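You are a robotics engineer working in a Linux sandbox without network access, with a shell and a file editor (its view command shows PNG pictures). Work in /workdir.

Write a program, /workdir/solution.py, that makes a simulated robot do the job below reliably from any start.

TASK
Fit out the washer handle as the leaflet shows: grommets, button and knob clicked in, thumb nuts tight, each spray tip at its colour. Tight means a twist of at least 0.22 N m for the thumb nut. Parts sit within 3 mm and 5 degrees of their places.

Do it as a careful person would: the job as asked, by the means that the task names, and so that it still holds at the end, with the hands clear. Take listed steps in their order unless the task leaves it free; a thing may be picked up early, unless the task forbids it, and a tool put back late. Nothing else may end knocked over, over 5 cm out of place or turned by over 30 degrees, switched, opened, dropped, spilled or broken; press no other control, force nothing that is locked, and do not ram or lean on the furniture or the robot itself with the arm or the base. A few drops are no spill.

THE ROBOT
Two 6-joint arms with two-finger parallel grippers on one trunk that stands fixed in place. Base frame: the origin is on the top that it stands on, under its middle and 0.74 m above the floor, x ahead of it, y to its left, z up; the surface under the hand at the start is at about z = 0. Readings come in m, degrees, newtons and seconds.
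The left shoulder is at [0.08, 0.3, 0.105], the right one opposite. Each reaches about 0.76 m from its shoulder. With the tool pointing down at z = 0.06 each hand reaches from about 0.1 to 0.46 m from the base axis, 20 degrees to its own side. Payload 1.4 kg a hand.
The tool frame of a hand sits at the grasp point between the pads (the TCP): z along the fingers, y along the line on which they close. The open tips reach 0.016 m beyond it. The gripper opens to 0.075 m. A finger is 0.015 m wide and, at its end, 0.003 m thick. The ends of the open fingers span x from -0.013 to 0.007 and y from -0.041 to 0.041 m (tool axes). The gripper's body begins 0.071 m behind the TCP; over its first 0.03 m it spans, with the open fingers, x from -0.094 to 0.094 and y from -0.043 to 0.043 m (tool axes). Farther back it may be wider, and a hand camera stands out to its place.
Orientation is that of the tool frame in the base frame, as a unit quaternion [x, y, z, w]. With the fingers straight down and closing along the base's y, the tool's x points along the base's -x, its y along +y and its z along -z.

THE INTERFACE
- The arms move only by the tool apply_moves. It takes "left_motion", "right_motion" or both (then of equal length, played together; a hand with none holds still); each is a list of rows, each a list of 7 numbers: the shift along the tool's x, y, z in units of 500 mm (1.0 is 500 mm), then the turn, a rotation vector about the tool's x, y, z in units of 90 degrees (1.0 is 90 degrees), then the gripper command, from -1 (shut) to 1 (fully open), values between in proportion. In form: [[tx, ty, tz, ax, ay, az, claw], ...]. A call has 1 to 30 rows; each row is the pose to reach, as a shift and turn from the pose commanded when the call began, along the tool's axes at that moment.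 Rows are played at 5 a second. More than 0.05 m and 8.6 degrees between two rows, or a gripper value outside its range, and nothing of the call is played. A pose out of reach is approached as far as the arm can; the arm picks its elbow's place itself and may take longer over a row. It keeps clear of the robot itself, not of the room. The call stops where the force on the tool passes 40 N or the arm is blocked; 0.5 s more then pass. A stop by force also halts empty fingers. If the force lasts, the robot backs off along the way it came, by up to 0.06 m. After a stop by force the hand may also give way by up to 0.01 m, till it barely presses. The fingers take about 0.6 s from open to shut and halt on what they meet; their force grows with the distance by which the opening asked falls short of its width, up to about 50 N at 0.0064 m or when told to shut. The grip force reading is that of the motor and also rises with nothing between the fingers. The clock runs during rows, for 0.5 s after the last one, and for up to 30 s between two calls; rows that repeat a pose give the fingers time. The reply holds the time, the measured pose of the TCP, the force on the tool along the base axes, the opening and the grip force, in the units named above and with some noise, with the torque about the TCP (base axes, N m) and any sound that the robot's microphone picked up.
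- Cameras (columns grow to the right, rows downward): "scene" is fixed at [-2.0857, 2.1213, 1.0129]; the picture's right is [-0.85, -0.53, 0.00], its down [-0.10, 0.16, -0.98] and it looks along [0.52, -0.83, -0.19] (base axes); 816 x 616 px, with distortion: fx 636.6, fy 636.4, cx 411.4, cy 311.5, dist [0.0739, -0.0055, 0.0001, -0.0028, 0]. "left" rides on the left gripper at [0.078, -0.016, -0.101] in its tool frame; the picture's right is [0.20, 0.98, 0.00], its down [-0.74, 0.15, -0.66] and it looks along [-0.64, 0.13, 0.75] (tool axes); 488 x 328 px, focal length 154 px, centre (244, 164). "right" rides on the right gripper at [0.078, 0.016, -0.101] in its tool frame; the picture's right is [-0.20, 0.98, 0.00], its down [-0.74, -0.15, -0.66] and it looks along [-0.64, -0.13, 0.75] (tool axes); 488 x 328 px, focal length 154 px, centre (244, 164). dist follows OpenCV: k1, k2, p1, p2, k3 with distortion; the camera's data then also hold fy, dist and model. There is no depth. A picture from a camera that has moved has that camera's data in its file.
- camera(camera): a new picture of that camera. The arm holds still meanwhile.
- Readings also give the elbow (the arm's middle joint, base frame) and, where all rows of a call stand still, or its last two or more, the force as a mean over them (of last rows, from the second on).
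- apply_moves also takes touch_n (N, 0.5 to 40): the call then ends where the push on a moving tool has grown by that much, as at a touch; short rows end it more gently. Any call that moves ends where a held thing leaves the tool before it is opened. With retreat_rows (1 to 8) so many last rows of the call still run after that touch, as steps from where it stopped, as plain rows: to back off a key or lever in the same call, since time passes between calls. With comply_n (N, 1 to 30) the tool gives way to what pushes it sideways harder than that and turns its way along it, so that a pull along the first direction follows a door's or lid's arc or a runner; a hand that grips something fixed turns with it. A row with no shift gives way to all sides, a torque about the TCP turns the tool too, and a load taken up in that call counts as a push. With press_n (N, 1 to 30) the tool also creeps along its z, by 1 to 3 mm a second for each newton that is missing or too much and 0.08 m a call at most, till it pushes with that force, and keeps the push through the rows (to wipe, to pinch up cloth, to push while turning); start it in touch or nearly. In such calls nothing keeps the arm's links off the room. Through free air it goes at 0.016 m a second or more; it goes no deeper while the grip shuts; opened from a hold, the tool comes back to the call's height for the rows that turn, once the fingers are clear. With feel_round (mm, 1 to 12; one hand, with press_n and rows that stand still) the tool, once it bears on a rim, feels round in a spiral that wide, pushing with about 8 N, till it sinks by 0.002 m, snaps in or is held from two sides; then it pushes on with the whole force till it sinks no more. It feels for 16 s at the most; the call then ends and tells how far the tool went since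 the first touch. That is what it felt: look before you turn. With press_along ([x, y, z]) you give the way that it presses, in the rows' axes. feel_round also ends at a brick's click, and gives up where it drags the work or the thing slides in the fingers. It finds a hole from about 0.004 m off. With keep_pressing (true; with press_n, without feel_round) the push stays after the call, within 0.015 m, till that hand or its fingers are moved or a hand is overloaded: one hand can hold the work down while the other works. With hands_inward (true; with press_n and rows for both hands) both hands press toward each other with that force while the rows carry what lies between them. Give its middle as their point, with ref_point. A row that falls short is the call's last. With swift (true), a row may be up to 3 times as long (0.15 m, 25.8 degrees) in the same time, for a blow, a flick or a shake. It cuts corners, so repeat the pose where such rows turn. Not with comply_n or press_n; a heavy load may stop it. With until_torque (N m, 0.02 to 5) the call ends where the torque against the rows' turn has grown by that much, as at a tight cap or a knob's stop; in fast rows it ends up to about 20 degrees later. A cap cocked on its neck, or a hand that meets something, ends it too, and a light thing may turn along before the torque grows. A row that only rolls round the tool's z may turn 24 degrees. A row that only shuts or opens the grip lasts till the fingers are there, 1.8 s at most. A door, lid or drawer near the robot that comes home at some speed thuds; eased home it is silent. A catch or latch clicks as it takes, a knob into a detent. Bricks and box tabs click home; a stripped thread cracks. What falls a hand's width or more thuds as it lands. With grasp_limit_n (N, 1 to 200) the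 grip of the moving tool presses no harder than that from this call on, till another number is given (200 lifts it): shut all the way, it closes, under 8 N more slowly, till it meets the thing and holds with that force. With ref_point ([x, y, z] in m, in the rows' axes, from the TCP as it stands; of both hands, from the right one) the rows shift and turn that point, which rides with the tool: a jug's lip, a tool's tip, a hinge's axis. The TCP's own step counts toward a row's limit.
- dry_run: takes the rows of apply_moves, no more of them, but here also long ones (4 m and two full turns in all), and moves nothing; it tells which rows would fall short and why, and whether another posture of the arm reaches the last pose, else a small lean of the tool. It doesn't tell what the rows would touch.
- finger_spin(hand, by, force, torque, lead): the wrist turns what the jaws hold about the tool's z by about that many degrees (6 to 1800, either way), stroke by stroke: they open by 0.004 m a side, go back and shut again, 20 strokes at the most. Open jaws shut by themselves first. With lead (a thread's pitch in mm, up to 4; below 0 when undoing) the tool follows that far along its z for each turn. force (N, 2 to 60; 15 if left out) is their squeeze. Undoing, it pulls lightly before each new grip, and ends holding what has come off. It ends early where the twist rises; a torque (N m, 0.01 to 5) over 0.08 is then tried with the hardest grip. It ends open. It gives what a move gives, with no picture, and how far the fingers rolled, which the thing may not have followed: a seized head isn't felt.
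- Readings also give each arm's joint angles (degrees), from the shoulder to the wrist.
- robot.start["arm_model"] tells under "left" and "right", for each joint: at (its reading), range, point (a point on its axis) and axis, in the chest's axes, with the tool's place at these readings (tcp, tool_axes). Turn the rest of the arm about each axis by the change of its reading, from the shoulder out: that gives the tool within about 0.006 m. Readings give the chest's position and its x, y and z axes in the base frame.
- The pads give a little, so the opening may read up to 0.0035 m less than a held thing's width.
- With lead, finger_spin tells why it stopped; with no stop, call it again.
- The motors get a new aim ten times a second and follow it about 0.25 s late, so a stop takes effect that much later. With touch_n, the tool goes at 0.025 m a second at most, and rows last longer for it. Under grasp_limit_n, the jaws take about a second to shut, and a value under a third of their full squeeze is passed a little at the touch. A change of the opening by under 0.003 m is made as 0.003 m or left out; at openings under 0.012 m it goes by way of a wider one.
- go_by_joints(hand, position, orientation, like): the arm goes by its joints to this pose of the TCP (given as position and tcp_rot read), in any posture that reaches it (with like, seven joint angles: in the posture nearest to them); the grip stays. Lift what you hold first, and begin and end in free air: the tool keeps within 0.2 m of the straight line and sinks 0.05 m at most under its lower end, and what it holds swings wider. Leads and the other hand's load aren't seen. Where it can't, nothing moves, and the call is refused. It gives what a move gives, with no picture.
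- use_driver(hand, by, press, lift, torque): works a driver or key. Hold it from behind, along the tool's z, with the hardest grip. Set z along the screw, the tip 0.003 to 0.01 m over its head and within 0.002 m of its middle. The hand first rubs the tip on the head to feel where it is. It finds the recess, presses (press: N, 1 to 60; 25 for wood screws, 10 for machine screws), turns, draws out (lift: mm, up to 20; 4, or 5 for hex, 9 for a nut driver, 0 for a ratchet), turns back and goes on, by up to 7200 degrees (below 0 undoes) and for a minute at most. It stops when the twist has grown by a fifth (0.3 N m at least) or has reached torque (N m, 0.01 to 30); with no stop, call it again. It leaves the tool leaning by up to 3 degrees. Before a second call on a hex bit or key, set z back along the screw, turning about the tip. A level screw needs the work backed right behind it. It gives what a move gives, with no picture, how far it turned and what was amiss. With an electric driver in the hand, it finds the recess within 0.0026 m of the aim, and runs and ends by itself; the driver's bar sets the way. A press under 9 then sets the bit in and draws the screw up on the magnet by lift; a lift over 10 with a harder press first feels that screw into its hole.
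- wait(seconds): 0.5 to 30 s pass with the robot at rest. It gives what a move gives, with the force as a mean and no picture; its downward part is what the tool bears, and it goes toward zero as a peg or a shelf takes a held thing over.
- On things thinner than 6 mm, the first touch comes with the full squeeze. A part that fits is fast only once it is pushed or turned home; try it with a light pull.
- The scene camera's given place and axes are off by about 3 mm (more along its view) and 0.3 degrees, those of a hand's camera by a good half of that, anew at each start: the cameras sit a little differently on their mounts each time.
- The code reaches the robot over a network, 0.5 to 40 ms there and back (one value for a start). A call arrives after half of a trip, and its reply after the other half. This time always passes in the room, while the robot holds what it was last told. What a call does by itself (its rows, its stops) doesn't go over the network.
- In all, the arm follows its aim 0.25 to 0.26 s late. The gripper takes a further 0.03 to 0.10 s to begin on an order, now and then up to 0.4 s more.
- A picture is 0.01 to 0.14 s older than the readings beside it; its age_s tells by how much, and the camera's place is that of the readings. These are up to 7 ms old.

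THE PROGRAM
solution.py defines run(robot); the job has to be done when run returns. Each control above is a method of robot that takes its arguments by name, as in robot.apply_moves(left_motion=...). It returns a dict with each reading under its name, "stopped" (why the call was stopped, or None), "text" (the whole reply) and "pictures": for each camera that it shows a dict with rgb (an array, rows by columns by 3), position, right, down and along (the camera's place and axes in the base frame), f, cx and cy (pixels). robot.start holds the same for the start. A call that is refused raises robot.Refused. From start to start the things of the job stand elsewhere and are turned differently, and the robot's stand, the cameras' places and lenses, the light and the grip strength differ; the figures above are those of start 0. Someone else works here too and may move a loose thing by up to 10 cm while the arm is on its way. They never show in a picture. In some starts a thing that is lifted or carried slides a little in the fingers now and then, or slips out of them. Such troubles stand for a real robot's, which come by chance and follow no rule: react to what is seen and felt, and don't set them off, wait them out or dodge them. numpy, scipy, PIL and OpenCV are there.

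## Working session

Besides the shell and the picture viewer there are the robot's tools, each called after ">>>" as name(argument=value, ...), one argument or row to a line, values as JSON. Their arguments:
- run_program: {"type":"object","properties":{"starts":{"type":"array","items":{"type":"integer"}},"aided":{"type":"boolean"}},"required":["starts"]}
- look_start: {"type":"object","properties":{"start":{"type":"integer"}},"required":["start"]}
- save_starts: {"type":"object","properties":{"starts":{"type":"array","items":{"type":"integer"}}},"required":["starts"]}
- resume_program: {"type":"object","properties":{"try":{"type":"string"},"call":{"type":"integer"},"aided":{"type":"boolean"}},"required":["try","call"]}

Start 0 reads:
clock: 0.0
left_position: [0.3978, 0.2949, 0.1042]
left_tcp_rot: [-0.002, 1.0, -0.005, -0.005]
left_ft_force: [0.2, 0.3, -0.3]
left_torque: [0.03, -0.01, 0.02]
left_gripper_width: 0.0749
left_grip_force: 0.0
left_joint angles: [0.5, 25.2, 0.0, 78.6, 76.9, 89.4, 0.7]
left_elbow: [0.1918, 0.2988, 0.344]
right_position: [0.3979, -0.295, 0.1215]
right_tcp_rot: [0.002, 1.0, 0.004, -0.01]
right_ft_force: [0.1, 0.2, -1.0]
right_torque: [0.01, 0.01, 0.0]
right_gripper_width: 0.0749
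right_grip_force: 0.1
right_joint angles: [0.5, 25.9, 0.0, 73.7, 81.5, 89.5, 0.8]
right_elbow: [0.195, -0.2989, 0.3429]
chest position: [0.0002, 0.0001, 0.105]
chest axes: [[1.0, 0.0, 0.0], [0.0, 1.0, 0.0], [0.0, 0.0, 1.0]]
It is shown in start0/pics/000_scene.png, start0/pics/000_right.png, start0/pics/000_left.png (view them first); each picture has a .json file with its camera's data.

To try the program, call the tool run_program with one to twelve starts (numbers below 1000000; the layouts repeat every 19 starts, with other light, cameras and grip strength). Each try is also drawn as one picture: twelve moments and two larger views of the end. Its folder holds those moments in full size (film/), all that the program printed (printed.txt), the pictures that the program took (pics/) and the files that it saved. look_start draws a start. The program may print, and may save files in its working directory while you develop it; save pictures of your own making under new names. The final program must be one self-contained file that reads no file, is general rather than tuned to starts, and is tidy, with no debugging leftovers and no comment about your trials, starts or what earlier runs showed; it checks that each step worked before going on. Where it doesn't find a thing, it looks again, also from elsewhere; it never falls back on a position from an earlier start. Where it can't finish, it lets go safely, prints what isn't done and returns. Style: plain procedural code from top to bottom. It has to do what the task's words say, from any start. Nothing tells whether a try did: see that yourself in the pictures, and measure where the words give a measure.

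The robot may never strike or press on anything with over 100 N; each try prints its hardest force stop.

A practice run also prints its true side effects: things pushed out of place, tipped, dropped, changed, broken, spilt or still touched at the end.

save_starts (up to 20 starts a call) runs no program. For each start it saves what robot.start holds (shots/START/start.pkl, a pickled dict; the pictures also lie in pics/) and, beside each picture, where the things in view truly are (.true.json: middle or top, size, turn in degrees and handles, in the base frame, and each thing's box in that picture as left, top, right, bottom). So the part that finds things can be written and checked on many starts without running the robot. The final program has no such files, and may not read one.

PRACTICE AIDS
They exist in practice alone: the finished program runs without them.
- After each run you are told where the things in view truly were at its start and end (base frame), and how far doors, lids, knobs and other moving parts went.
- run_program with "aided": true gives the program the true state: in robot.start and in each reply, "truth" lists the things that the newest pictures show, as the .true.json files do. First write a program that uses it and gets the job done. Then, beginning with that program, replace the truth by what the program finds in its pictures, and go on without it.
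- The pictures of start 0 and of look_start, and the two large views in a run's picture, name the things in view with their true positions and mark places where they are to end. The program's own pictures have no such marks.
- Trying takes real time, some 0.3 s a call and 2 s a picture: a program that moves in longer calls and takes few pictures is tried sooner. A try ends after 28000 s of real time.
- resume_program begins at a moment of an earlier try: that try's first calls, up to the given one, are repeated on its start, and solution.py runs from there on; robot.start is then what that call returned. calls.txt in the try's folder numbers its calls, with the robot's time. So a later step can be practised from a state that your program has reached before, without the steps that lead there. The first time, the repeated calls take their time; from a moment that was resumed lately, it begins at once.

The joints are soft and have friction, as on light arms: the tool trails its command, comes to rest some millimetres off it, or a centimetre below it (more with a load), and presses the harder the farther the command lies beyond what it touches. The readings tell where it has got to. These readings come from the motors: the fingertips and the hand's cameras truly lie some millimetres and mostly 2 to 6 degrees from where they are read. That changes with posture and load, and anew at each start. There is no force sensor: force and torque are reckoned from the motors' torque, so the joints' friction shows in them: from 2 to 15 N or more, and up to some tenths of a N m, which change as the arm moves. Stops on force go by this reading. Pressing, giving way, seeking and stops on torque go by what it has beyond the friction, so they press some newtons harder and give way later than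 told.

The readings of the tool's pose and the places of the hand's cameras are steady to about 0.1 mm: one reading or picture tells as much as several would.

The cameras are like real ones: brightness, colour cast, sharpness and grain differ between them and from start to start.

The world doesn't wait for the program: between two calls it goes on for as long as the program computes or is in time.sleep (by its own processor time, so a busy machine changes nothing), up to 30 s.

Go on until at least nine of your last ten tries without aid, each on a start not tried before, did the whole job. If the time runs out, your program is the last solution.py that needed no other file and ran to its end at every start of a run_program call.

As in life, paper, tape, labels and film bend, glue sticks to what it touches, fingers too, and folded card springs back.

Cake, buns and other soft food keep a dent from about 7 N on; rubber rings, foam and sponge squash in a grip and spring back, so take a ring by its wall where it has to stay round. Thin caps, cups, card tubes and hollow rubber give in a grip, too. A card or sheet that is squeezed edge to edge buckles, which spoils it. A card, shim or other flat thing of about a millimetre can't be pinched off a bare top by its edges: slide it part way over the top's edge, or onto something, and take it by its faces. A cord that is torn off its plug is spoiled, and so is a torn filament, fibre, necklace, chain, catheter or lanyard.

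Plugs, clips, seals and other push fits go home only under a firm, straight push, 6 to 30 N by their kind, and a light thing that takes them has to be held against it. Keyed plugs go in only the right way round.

```bash
cd /workdir; ls -laR . | head -60; nproc; free -g; python3 -c "import cv2, scipy, numpy; print(cv2.__version__, scipy.__version__, numpy.__version__)"; pip list 2>/dev/null
```

```text
.:
total 16
drwxr-xr-x  4 agent agent 4096 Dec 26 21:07 .
drwxr-xr-x 22 root  root  4096 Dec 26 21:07 ..
drwxr-xr-x  2 agent agent 4096 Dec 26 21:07 pics
drwxr-xr-x  3 agent agent 4096 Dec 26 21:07 start0

./pics:
total 8
drwxr-xr-x 2 agent agent 4096 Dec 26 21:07 .
drwxr-xr-x 4 agent agent 4096 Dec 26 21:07 ..

./start0:
total 12
drwxr-xr-x 3 agent agent 4096 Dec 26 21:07 .
drwxr-xr-x 4 agent agent 4096 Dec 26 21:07 ..
drwxr-xr-x 2 agent agent 4096 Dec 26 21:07 pics

./start0/pics:
total 1044
drwxr-xr-x 2 agent agent   4096 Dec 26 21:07 .
drwxr-xr-x 3 agent agent   4096 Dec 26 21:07 ..
-rw-r--r-- 1 agent agent    198 Jan  1  1970 000_left.json
-rw-r--r-- 1 agent agent 234677 Jan  1  1970 000_left.png
-rw-r--r-- 1 agent agent    200 Jan  1  1970 000_right.json
-rw-r--r-- 1 agent agent 193255 Jan  1  1970 000_right.png
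-rw-r--r-- 1 agent agent    277 Jan  1  1970 000_scene.json
-rw-r--r-- 1 agent agent 612847 Jan  1  1970 000_scene.png
2
               total        used        free      shared  buff/cache   available
Mem:               3           0           3           0           0           3
Swap:              0           0           0
4.12.0 1.16.1 2.3.5
```

View /workdir/start0/pics/000_scene.png

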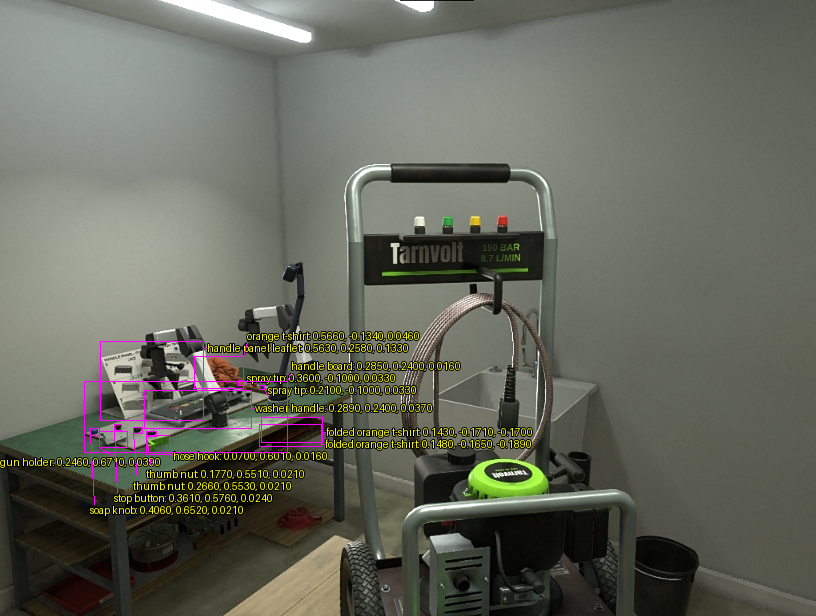

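View /workdir/start0/pics/000_right.png

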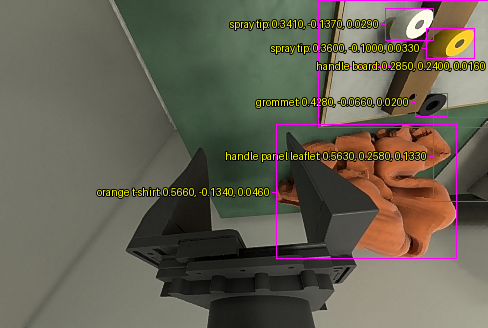

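View /workdir/start0/pics/000_left.png

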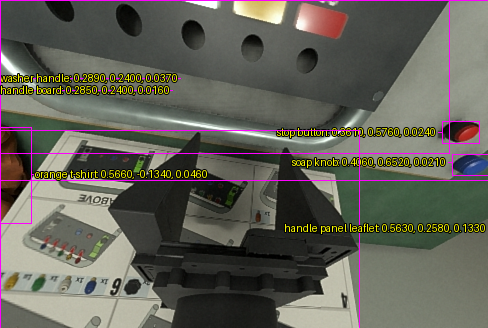

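>>> save_starts(
  starts=[0,1,2,3,4,5,6,7,8,9,10,11,12,13,14,15,16,17,18],
)

```text
shots/0: start.pkl, pics/000_scene.true.json, pics/000_right.true.json, pics/000_left.true.json
shots/1: start.pkl, pics/000_scene.true.json, pics/000_right.true.json, pics/000_left.true.json
shots/2: start.pkl, pics/000_scene.true.json, pics/000_right.true.json, pics/000_left.true.json
shots/3: start.pkl, pics/000_scene.true.json, pics/000_right.true.json, pics/000_left.true.json
shots/4: start.pkl, pics/000_scene.true.json, pics/000_right.true.json, pics/000_left.true.json
shots/5: start.pkl, pics/000_scene.true.json, pics/000_right.true.json, pics/000_left.true.json
shots/6: start.pkl, pics/000_scene.true.json, pics/000_right.true.json, pics/000_left.true.json
shots/7: start.pkl, pics/000_scene.true.json, pics/000_right.true.json, pics/000_left.true.json
shots/8: start.pkl, pics/000_scene.true.json, pics/000_right.true.json, pics/000_left.true.json
shots/9: start.pkl, pics/000_scene.true.json, pics/000_right.true.json, pics/000_left.true.json
shots/10: start.pkl, pics/000_scene.true.json, pics/000_right.true.json, pics/000_left.true.json
shots/11: start.pkl, pics/000_scene.true.json, pics/000_right.true.json, pics/000_left.true.json
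shots/12: start.pkl, pics/000_scene.true.json, pics/000_right.true.json, pics/000_left.true.json
shots/13: start.pkl, pics/000_scene.true.json, pics/000_right.true.json, pics/000_left.true.json
shots/14: start.pkl, pics/000_scene.true.json, pics/000_right.true.json, pics/000_left.true.json
shots/15: start.pkl, pics/000_scene.true.json, pics/000_right.true.json, pics/000_left.true.json
shots/16: start.pkl, pics/000_scene.true.json, pics/000_right.true.json, pics/000_left.true.json
shots/17: start.pkl, pics/000_scene.true.json, pics/000_right.true.json, pics/000_left.true.json
shots/18: start.pkl, pics/000_scene.true.json, pics/000_right.true.json, pics/000_left.true.json
```

```bash
cd /workdir; cat start0/pics/*.json; ls -R shots | head -40; for f in shots/0/pics/*.true.json; do echo $f; cat $f; echo; done
```

```text
{"position": [0.3216, 0.2789, 0.2062], "right": [-0.2052, 0.9787, -0.009], "down": [0.7458, 0.1623, 0.6462], "along": [0.6339, 0.1259, -0.7631], "f": 154.5, "cx": 244.0, "cy": 164.0, "age_s": 0.022}{"position": [0.3221, -0.2796, 0.2245], "right": [0.2087, 0.9779, 0.0032], "down": [0.7503, -0.1622, 0.6409], "along": [0.6273, -0.1314, -0.7676], "f": 154.5, "cx": 244.0, "cy": 164.0, "age_s": 0.019}{"position": [-2.0857, 2.1213, 1.0129], "right": [-0.8471, -0.5314, 0.0], "down": [-0.0998, 0.1591, -0.9822], "along": [0.522, -0.832, -0.1878], "f": 636.6, "cx": 411.4, "cy": 311.5, "fy": 636.4, "dist": [0.0739, -0.0055, 0.0001, -0.0028, 0], "model": "radial", "age_s": 0.056}shots:
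0
1
10
11
12
13
14
15
16
17
18
2
3
4
5
6
7
8
9

shots/0:
pics
start.pkl

shots/0/pics:
000_left.json
000_left.png
000_left.true.json
000_right.json
000_right.png
000_right.true.json
000_scene.json
000_scene.png
000_scene.true.json

shots/1:
pics
start.pkl

shots/0/pics/000_left.true.json
{"time_s": 0.0, "things": [{"name": "washer handle", "centre": [0.289, 0.24, 0.037], "size": [0.414, 0.287, 0.061], "yaw": -90.0, "tilt": 0, "foot_top_z": [0.006, 0.067], "box": [0, 0, 449, 153]}, {"name": "spray tip", "centre": [0.36, -0.1, 0.033], "size": [0.021, 0.021, 0.034], "yaw": -90.0, "tilt": 0, "foot_top_z": [0.016, 0.05]}, {"name": "spray tip", "centre": [0.341, -0.137, 0.029], "size": [0.021, 0.021, 0.034], "yaw": 57.0, "tilt": 0, "foot_top_z": [0.012, 0.046]}, {"name": "spray tip", "centre": [0.21, -0.1, 0.033], "size": [0.021, 0.021, 0.034], "yaw": -90.0, "tilt": 0, "foot_top_z": [0.016, 0.05]}, {"name": "hose hook", "centre": [0.07, 0.601, 0.016], "size": [0.032, 0.102, 0.055], "yaw": -71.0, "tilt": 90, "foot_top_z": [0.0, 0.032]}, {"name": "gun holder", "centre": [0.246, 0.671, 0.039], "size": [0.044, 0.082, 0.052], "yaw": -31.0, "tilt": 21, "foot_top_z": [-0.001, 0.08]}, {"name": "grommet", "centre": [0.428, -0.066, 0.02], "size": [0.027, 0.027, 0.015], "yaw": 51.0, "tilt": 0, "foot_top_z": [0.012, 0.027]}, {"name": "thumb nut", "centre": [0.177, 0.551, 0.021], "size": [0.034, 0.034, 0.018], "yaw": 11.0, "tilt": 0, "foot_top_z": [0.012, 0.03]}, {"name": "thumb nut", "centre": [0.266, 0.553, 0.021], "size": [0.034, 0.034, 0.018], "yaw": -134.0, "tilt": 0, "foot_top_z": [0.012, 0.03]}, {"name": "stop button", "centre": [0.361, 0.576, 0.024], "size": [0.027, 0.027, 0.024], "yaw": 117.0, "tilt": 0, "foot_top_z": [0.012, 0.036], "box": [442, 121, 479, 143]}, {"name": "soap knob",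 "centre": [0.406, 0.652, 0.021], "size": [0.03, 0.03, 0.018], "yaw": 64.0, "tilt": 0, "foot_top_z": [0.012, 0.03], "box": [452, 154, 488, 175]}, {"name": "handle panel leaflet", "centre": [0.563, 0.258, 0.133], "size": [0.42, 0.193, 0.265], "yaw": -91.0, "tilt": 0, "foot_top_z": [0.0, 0.265], "box": [0, 130, 359, 328]}, {"name": "handle board", "centre": [0.285, 0.24, 0.016], "size": [0.86, 0.32, 0.032], "yaw": -90.0, "tilt": 0, "foot_top_z": [0.0, 0.032], "box": [0, 0, 488, 180]}, {"name": "orange t-shirt", "centre": [0.566, -0.134, 0.046], "corners": [[0.486, -0.229, 0.005], [0.612, -0.252, 0.01], [0.653, -0.048, 0.067], [0.471, -0.032, 0.015]], "top_z": 0.141, "own_corners": [[0.468, -0.091, 0.002], [0.5, -0.11, 0.001], [0.47, -0.174, 0.03], [0.47, -0.159, 0.004]], "lies_open": 0.12, "neck": [0.625, -0.155, 0.079], "box": [0, 127, 31, 223]}, {"name": "folded orange t-shirt", "centre": [0.143, -0.171, -0.17], "size": [0.286, 0.372, 0.02], "yaw": -179.0, "tilt": 0, "foot_top_z": [-0.179, -0.16]}, {"name": "folded orange t-shirt", "centre": [0.148, -0.165, -0.189], "size": [0.286, 0.372, 0.02], "yaw": 179.0, "tilt": 0, "foot_top_z": [-0.199, -0.179]}]}
shots/0/pics/000_right.true.json
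{"time_s": 0.0, "things": [{"name": "washer handle", "centre": [0.289, 0.24, 0.037], "size": [0.414, 0.287, 0.061], "yaw": -90.0, "tilt": 0, "foot_top_z": [0.006, 0.067]}, {"name": "spray tip", "centre": [0.36, -0.1, 0.033], "size": [0.021, 0.021, 0.034], "yaw": -90.0, "tilt": 0, "foot_top_z": [0.016, 0.05], "box": [426, 28, 474, 58]}, {"name": "spray tip", "centre": [0.341, -0.137, 0.029], "size": [0.021, 0.021, 0.034], "yaw": 57.0, "tilt": 0, "foot_top_z": [0.012, 0.046], "box": [385, 8, 433, 40]}, {"name": "spray tip", "centre": [0.21, -0.1, 0.033], "size": [0.021, 0.021, 0.034], "yaw": -90.0, "tilt": 0, "foot_top_z": [0.016, 0.05]}, {"name": "hose hook", "centre": [0.07, 0.601, 0.016], "size": [0.032, 0.102, 0.055], "yaw": -71.0, "tilt": 90, "foot_top_z": [0.0, 0.032]}, {"name": "gun holder", "centre": [0.246, 0.671, 0.039], "size": [0.044, 0.082, 0.052], "yaw": -31.0, "tilt": 21, "foot_top_z": [-0.001, 0.08]}, {"name": "grommet", "centre": [0.428, -0.066, 0.02], "size": [0.027, 0.027, 0.015], "yaw": 51.0, "tilt": 0, "foot_top_z": [0.012, 0.027], "box": [415, 93, 447, 116]}, {"name": "thumb nut", "centre": [0.177, 0.551, 0.021], "size": [0.034, 0.034, 0.018], "yaw": 11.0, "tilt": 0, "foot_top_z": [0.012, 0.03]}, {"name": "thumb nut", "centre": [0.266, 0.553, 0.021], "size": [0.034, 0.034, 0.018], "yaw": -134.0, "tilt": 0, "foot_top_z": [0.012, 0.03]}, {"name": "stop button", "centre": [0.361, 0.576, 0.024], "size": [0.027, 0.027, 0.024], "yaw": 117.0, "tilt": 0, "foot_top_z": [0.012, 0.036]}, {"name": "soap knob", "centre": [0.406, 0.652, 0.021], "size": [0.03, 0.03, 0.018], "yaw": 64.0, "tilt": 0, "foot_top_z": [0.012, 0.03]}, {"name": "handle panel leaflet", "centre": [0.563, 0.258, 0.133], "size": [0.42, 0.193, 0.265], "yaw": -91.0, "tilt": 0, "foot_top_z": [0.0,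 0.265], "box": [433, 117, 488, 201]}, {"name": "handle board", "centre": [0.285, 0.24, 0.016], "size": [0.86, 0.32, 0.032], "yaw": -90.0, "tilt": 0, "foot_top_z": [0.0, 0.032], "box": [318, 0, 488, 127]}, {"name": "orange t-shirt", "centre": [0.566, -0.134, 0.046], "corners": [[0.486, -0.229, 0.005], [0.612, -0.252, 0.01], [0.653, -0.048, 0.067], [0.471, -0.032, 0.015]], "top_z": 0.141, "own_corners": [[0.468, -0.091, 0.002], [0.5, -0.11, 0.001], [0.47, -0.174, 0.03], [0.47, -0.159, 0.004]], "lies_open": 0.12, "neck": [0.625, -0.155, 0.079], "box": [276, 124, 456, 258]}, {"name": "folded orange t-shirt", "centre": [0.143, -0.171, -0.17], "size": [0.286, 0.372, 0.02], "yaw": -179.0, "tilt": 0, "foot_top_z": [-0.179, -0.16]}, {"name": "folded orange t-shirt", "centre": [0.148, -0.165, -0.189], "size": [0.286, 0.372, 0.02], "yaw": 179.0, "tilt": 0, "foot_top_z": [-0.199, -0.179]}]}
shots/0/pics/000_scene.true.json
{"time_s": 0.0, "things": [{"name": "washer handle", "centre": [0.289, 0.24, 0.037], "size": [0.414, 0.287, 0.061], "yaw": -90.0, "tilt": 0, "foot_top_z": [0.006, 0.067], "box": [144, 390, 251, 428]}, {"name": "spray tip", "centre": [0.36, -0.1, 0.033], "size": [0.021, 0.021, 0.034], "yaw": -90.0, "tilt": 0, "foot_top_z": [0.016, 0.05], "box": [238, 380, 243, 385]}, {"name": "spray tip", "centre": [0.341, -0.137, 0.029], "size": [0.021, 0.021, 0.034], "yaw": 57.0, "tilt": 0, "foot_top_z": [0.012, 0.046]}, {"name": "spray tip", "centre": [0.21, -0.1, 0.033], "size": [0.021, 0.021, 0.034], "yaw": -90.0, "tilt": 0, "foot_top_z": [0.016, 0.05], "box": [259, 385, 264, 389]}, {"name": "hose hook", "centre": [0.07, 0.601, 0.016], "size": [0.032, 0.102, 0.055], "yaw": -71.0, "tilt": 90, "foot_top_z": [0.0, 0.032], "box": [146, 435, 169, 454]}, {"name": "gun holder", "centre":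 [0.246, 0.671, 0.039], "size": [0.044, 0.082, 0.052], "yaw": -31.0, "tilt": 21, "foot_top_z": [-0.001, 0.08], "box": [99, 431, 127, 447]}, {"name": "grommet", "centre": [0.428, -0.066, 0.02], "size": [0.027, 0.027, 0.015], "yaw": 51.0, "tilt": 0, "foot_top_z": [0.012, 0.027]}, {"name": "thumb nut", "centre": [0.177, 0.551, 0.021], "size": [0.034, 0.034, 0.018], "yaw": 11.0, "tilt": 0, "foot_top_z": [0.012, 0.03], "box": [146, 431, 156, 436]}, {"name": "thumb nut", "centre": [0.266, 0.553, 0.021], "size": [0.034, 0.034, 0.018], "yaw": -134.0, "tilt": 0, "foot_top_z": [0.012, 0.03], "box": [133, 427, 142, 433]}, {"name": "stop button", "centre": [0.361, 0.576, 0.024], "size": [0.027, 0.027, 0.024], "yaw": 117.0, "tilt": 0, "foot_top_z": [0.012, 0.036], "box": [114, 424, 121, 430]}, {"name": "soap knob", "centre": [0.406, 0.652, 0.021], "size": [0.03, 0.03, 0.018], "yaw": 64.0, "tilt": 0, "foot_top_z": [0.012, 0.03], "box": [90, 428, 99, 435]}, {"name": "handle panel leaflet", "centre": [0.563, 0.258, 0.133], "size": [0.42, 0.193, 0.265], "yaw": -91.0, "tilt": 0, "foot_top_z": [0.0, 0.265], "box": [100, 341, 203, 420]}, {"name": "handle board", "centre": [0.285, 0.24, 0.016], "size": [0.86, 0.32, 0.032], "yaw": -90.0, "tilt": 0, "foot_top_z": [0.0, 0.032], "box": [84, 381, 287, 452]}, {"name": "orange t-shirt", "centre": [0.566, -0.134, 0.046], "corners": [[0.486, -0.229, 0.005], [0.612, -0.252, 0.01], [0.653, -0.048, 0.067], [0.471, -0.032, 0.015]], "top_z": 0.141, "own_corners": [[0.468, -0.091, 0.002], [0.5, -0.11, 0.001], [0.47, -0.174, 0.03], [0.47, -0.159, 0.004]], "lies_open": 0.12, "neck": [0.625, -0.155, 0.079], "box": [194, 356, 243, 388]}, {"name": "folded orange t-shirt", "centre": [0.143, -0.171, -0.17], "size": [0.286, 0.372, 0.02], "yaw": -179.0, "tilt": 0,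 "foot_top_z": [-0.179, -0.16], "box": [261, 417, 322, 442]}, {"name": "folded orange t-shirt", "centre": [0.148, -0.165, -0.189], "size": [0.286, 0.372, 0.02], "yaw": 179.0, "tilt": 0, "foot_top_z": [-0.199, -0.179], "box": [259, 424, 321, 446]}]}
```

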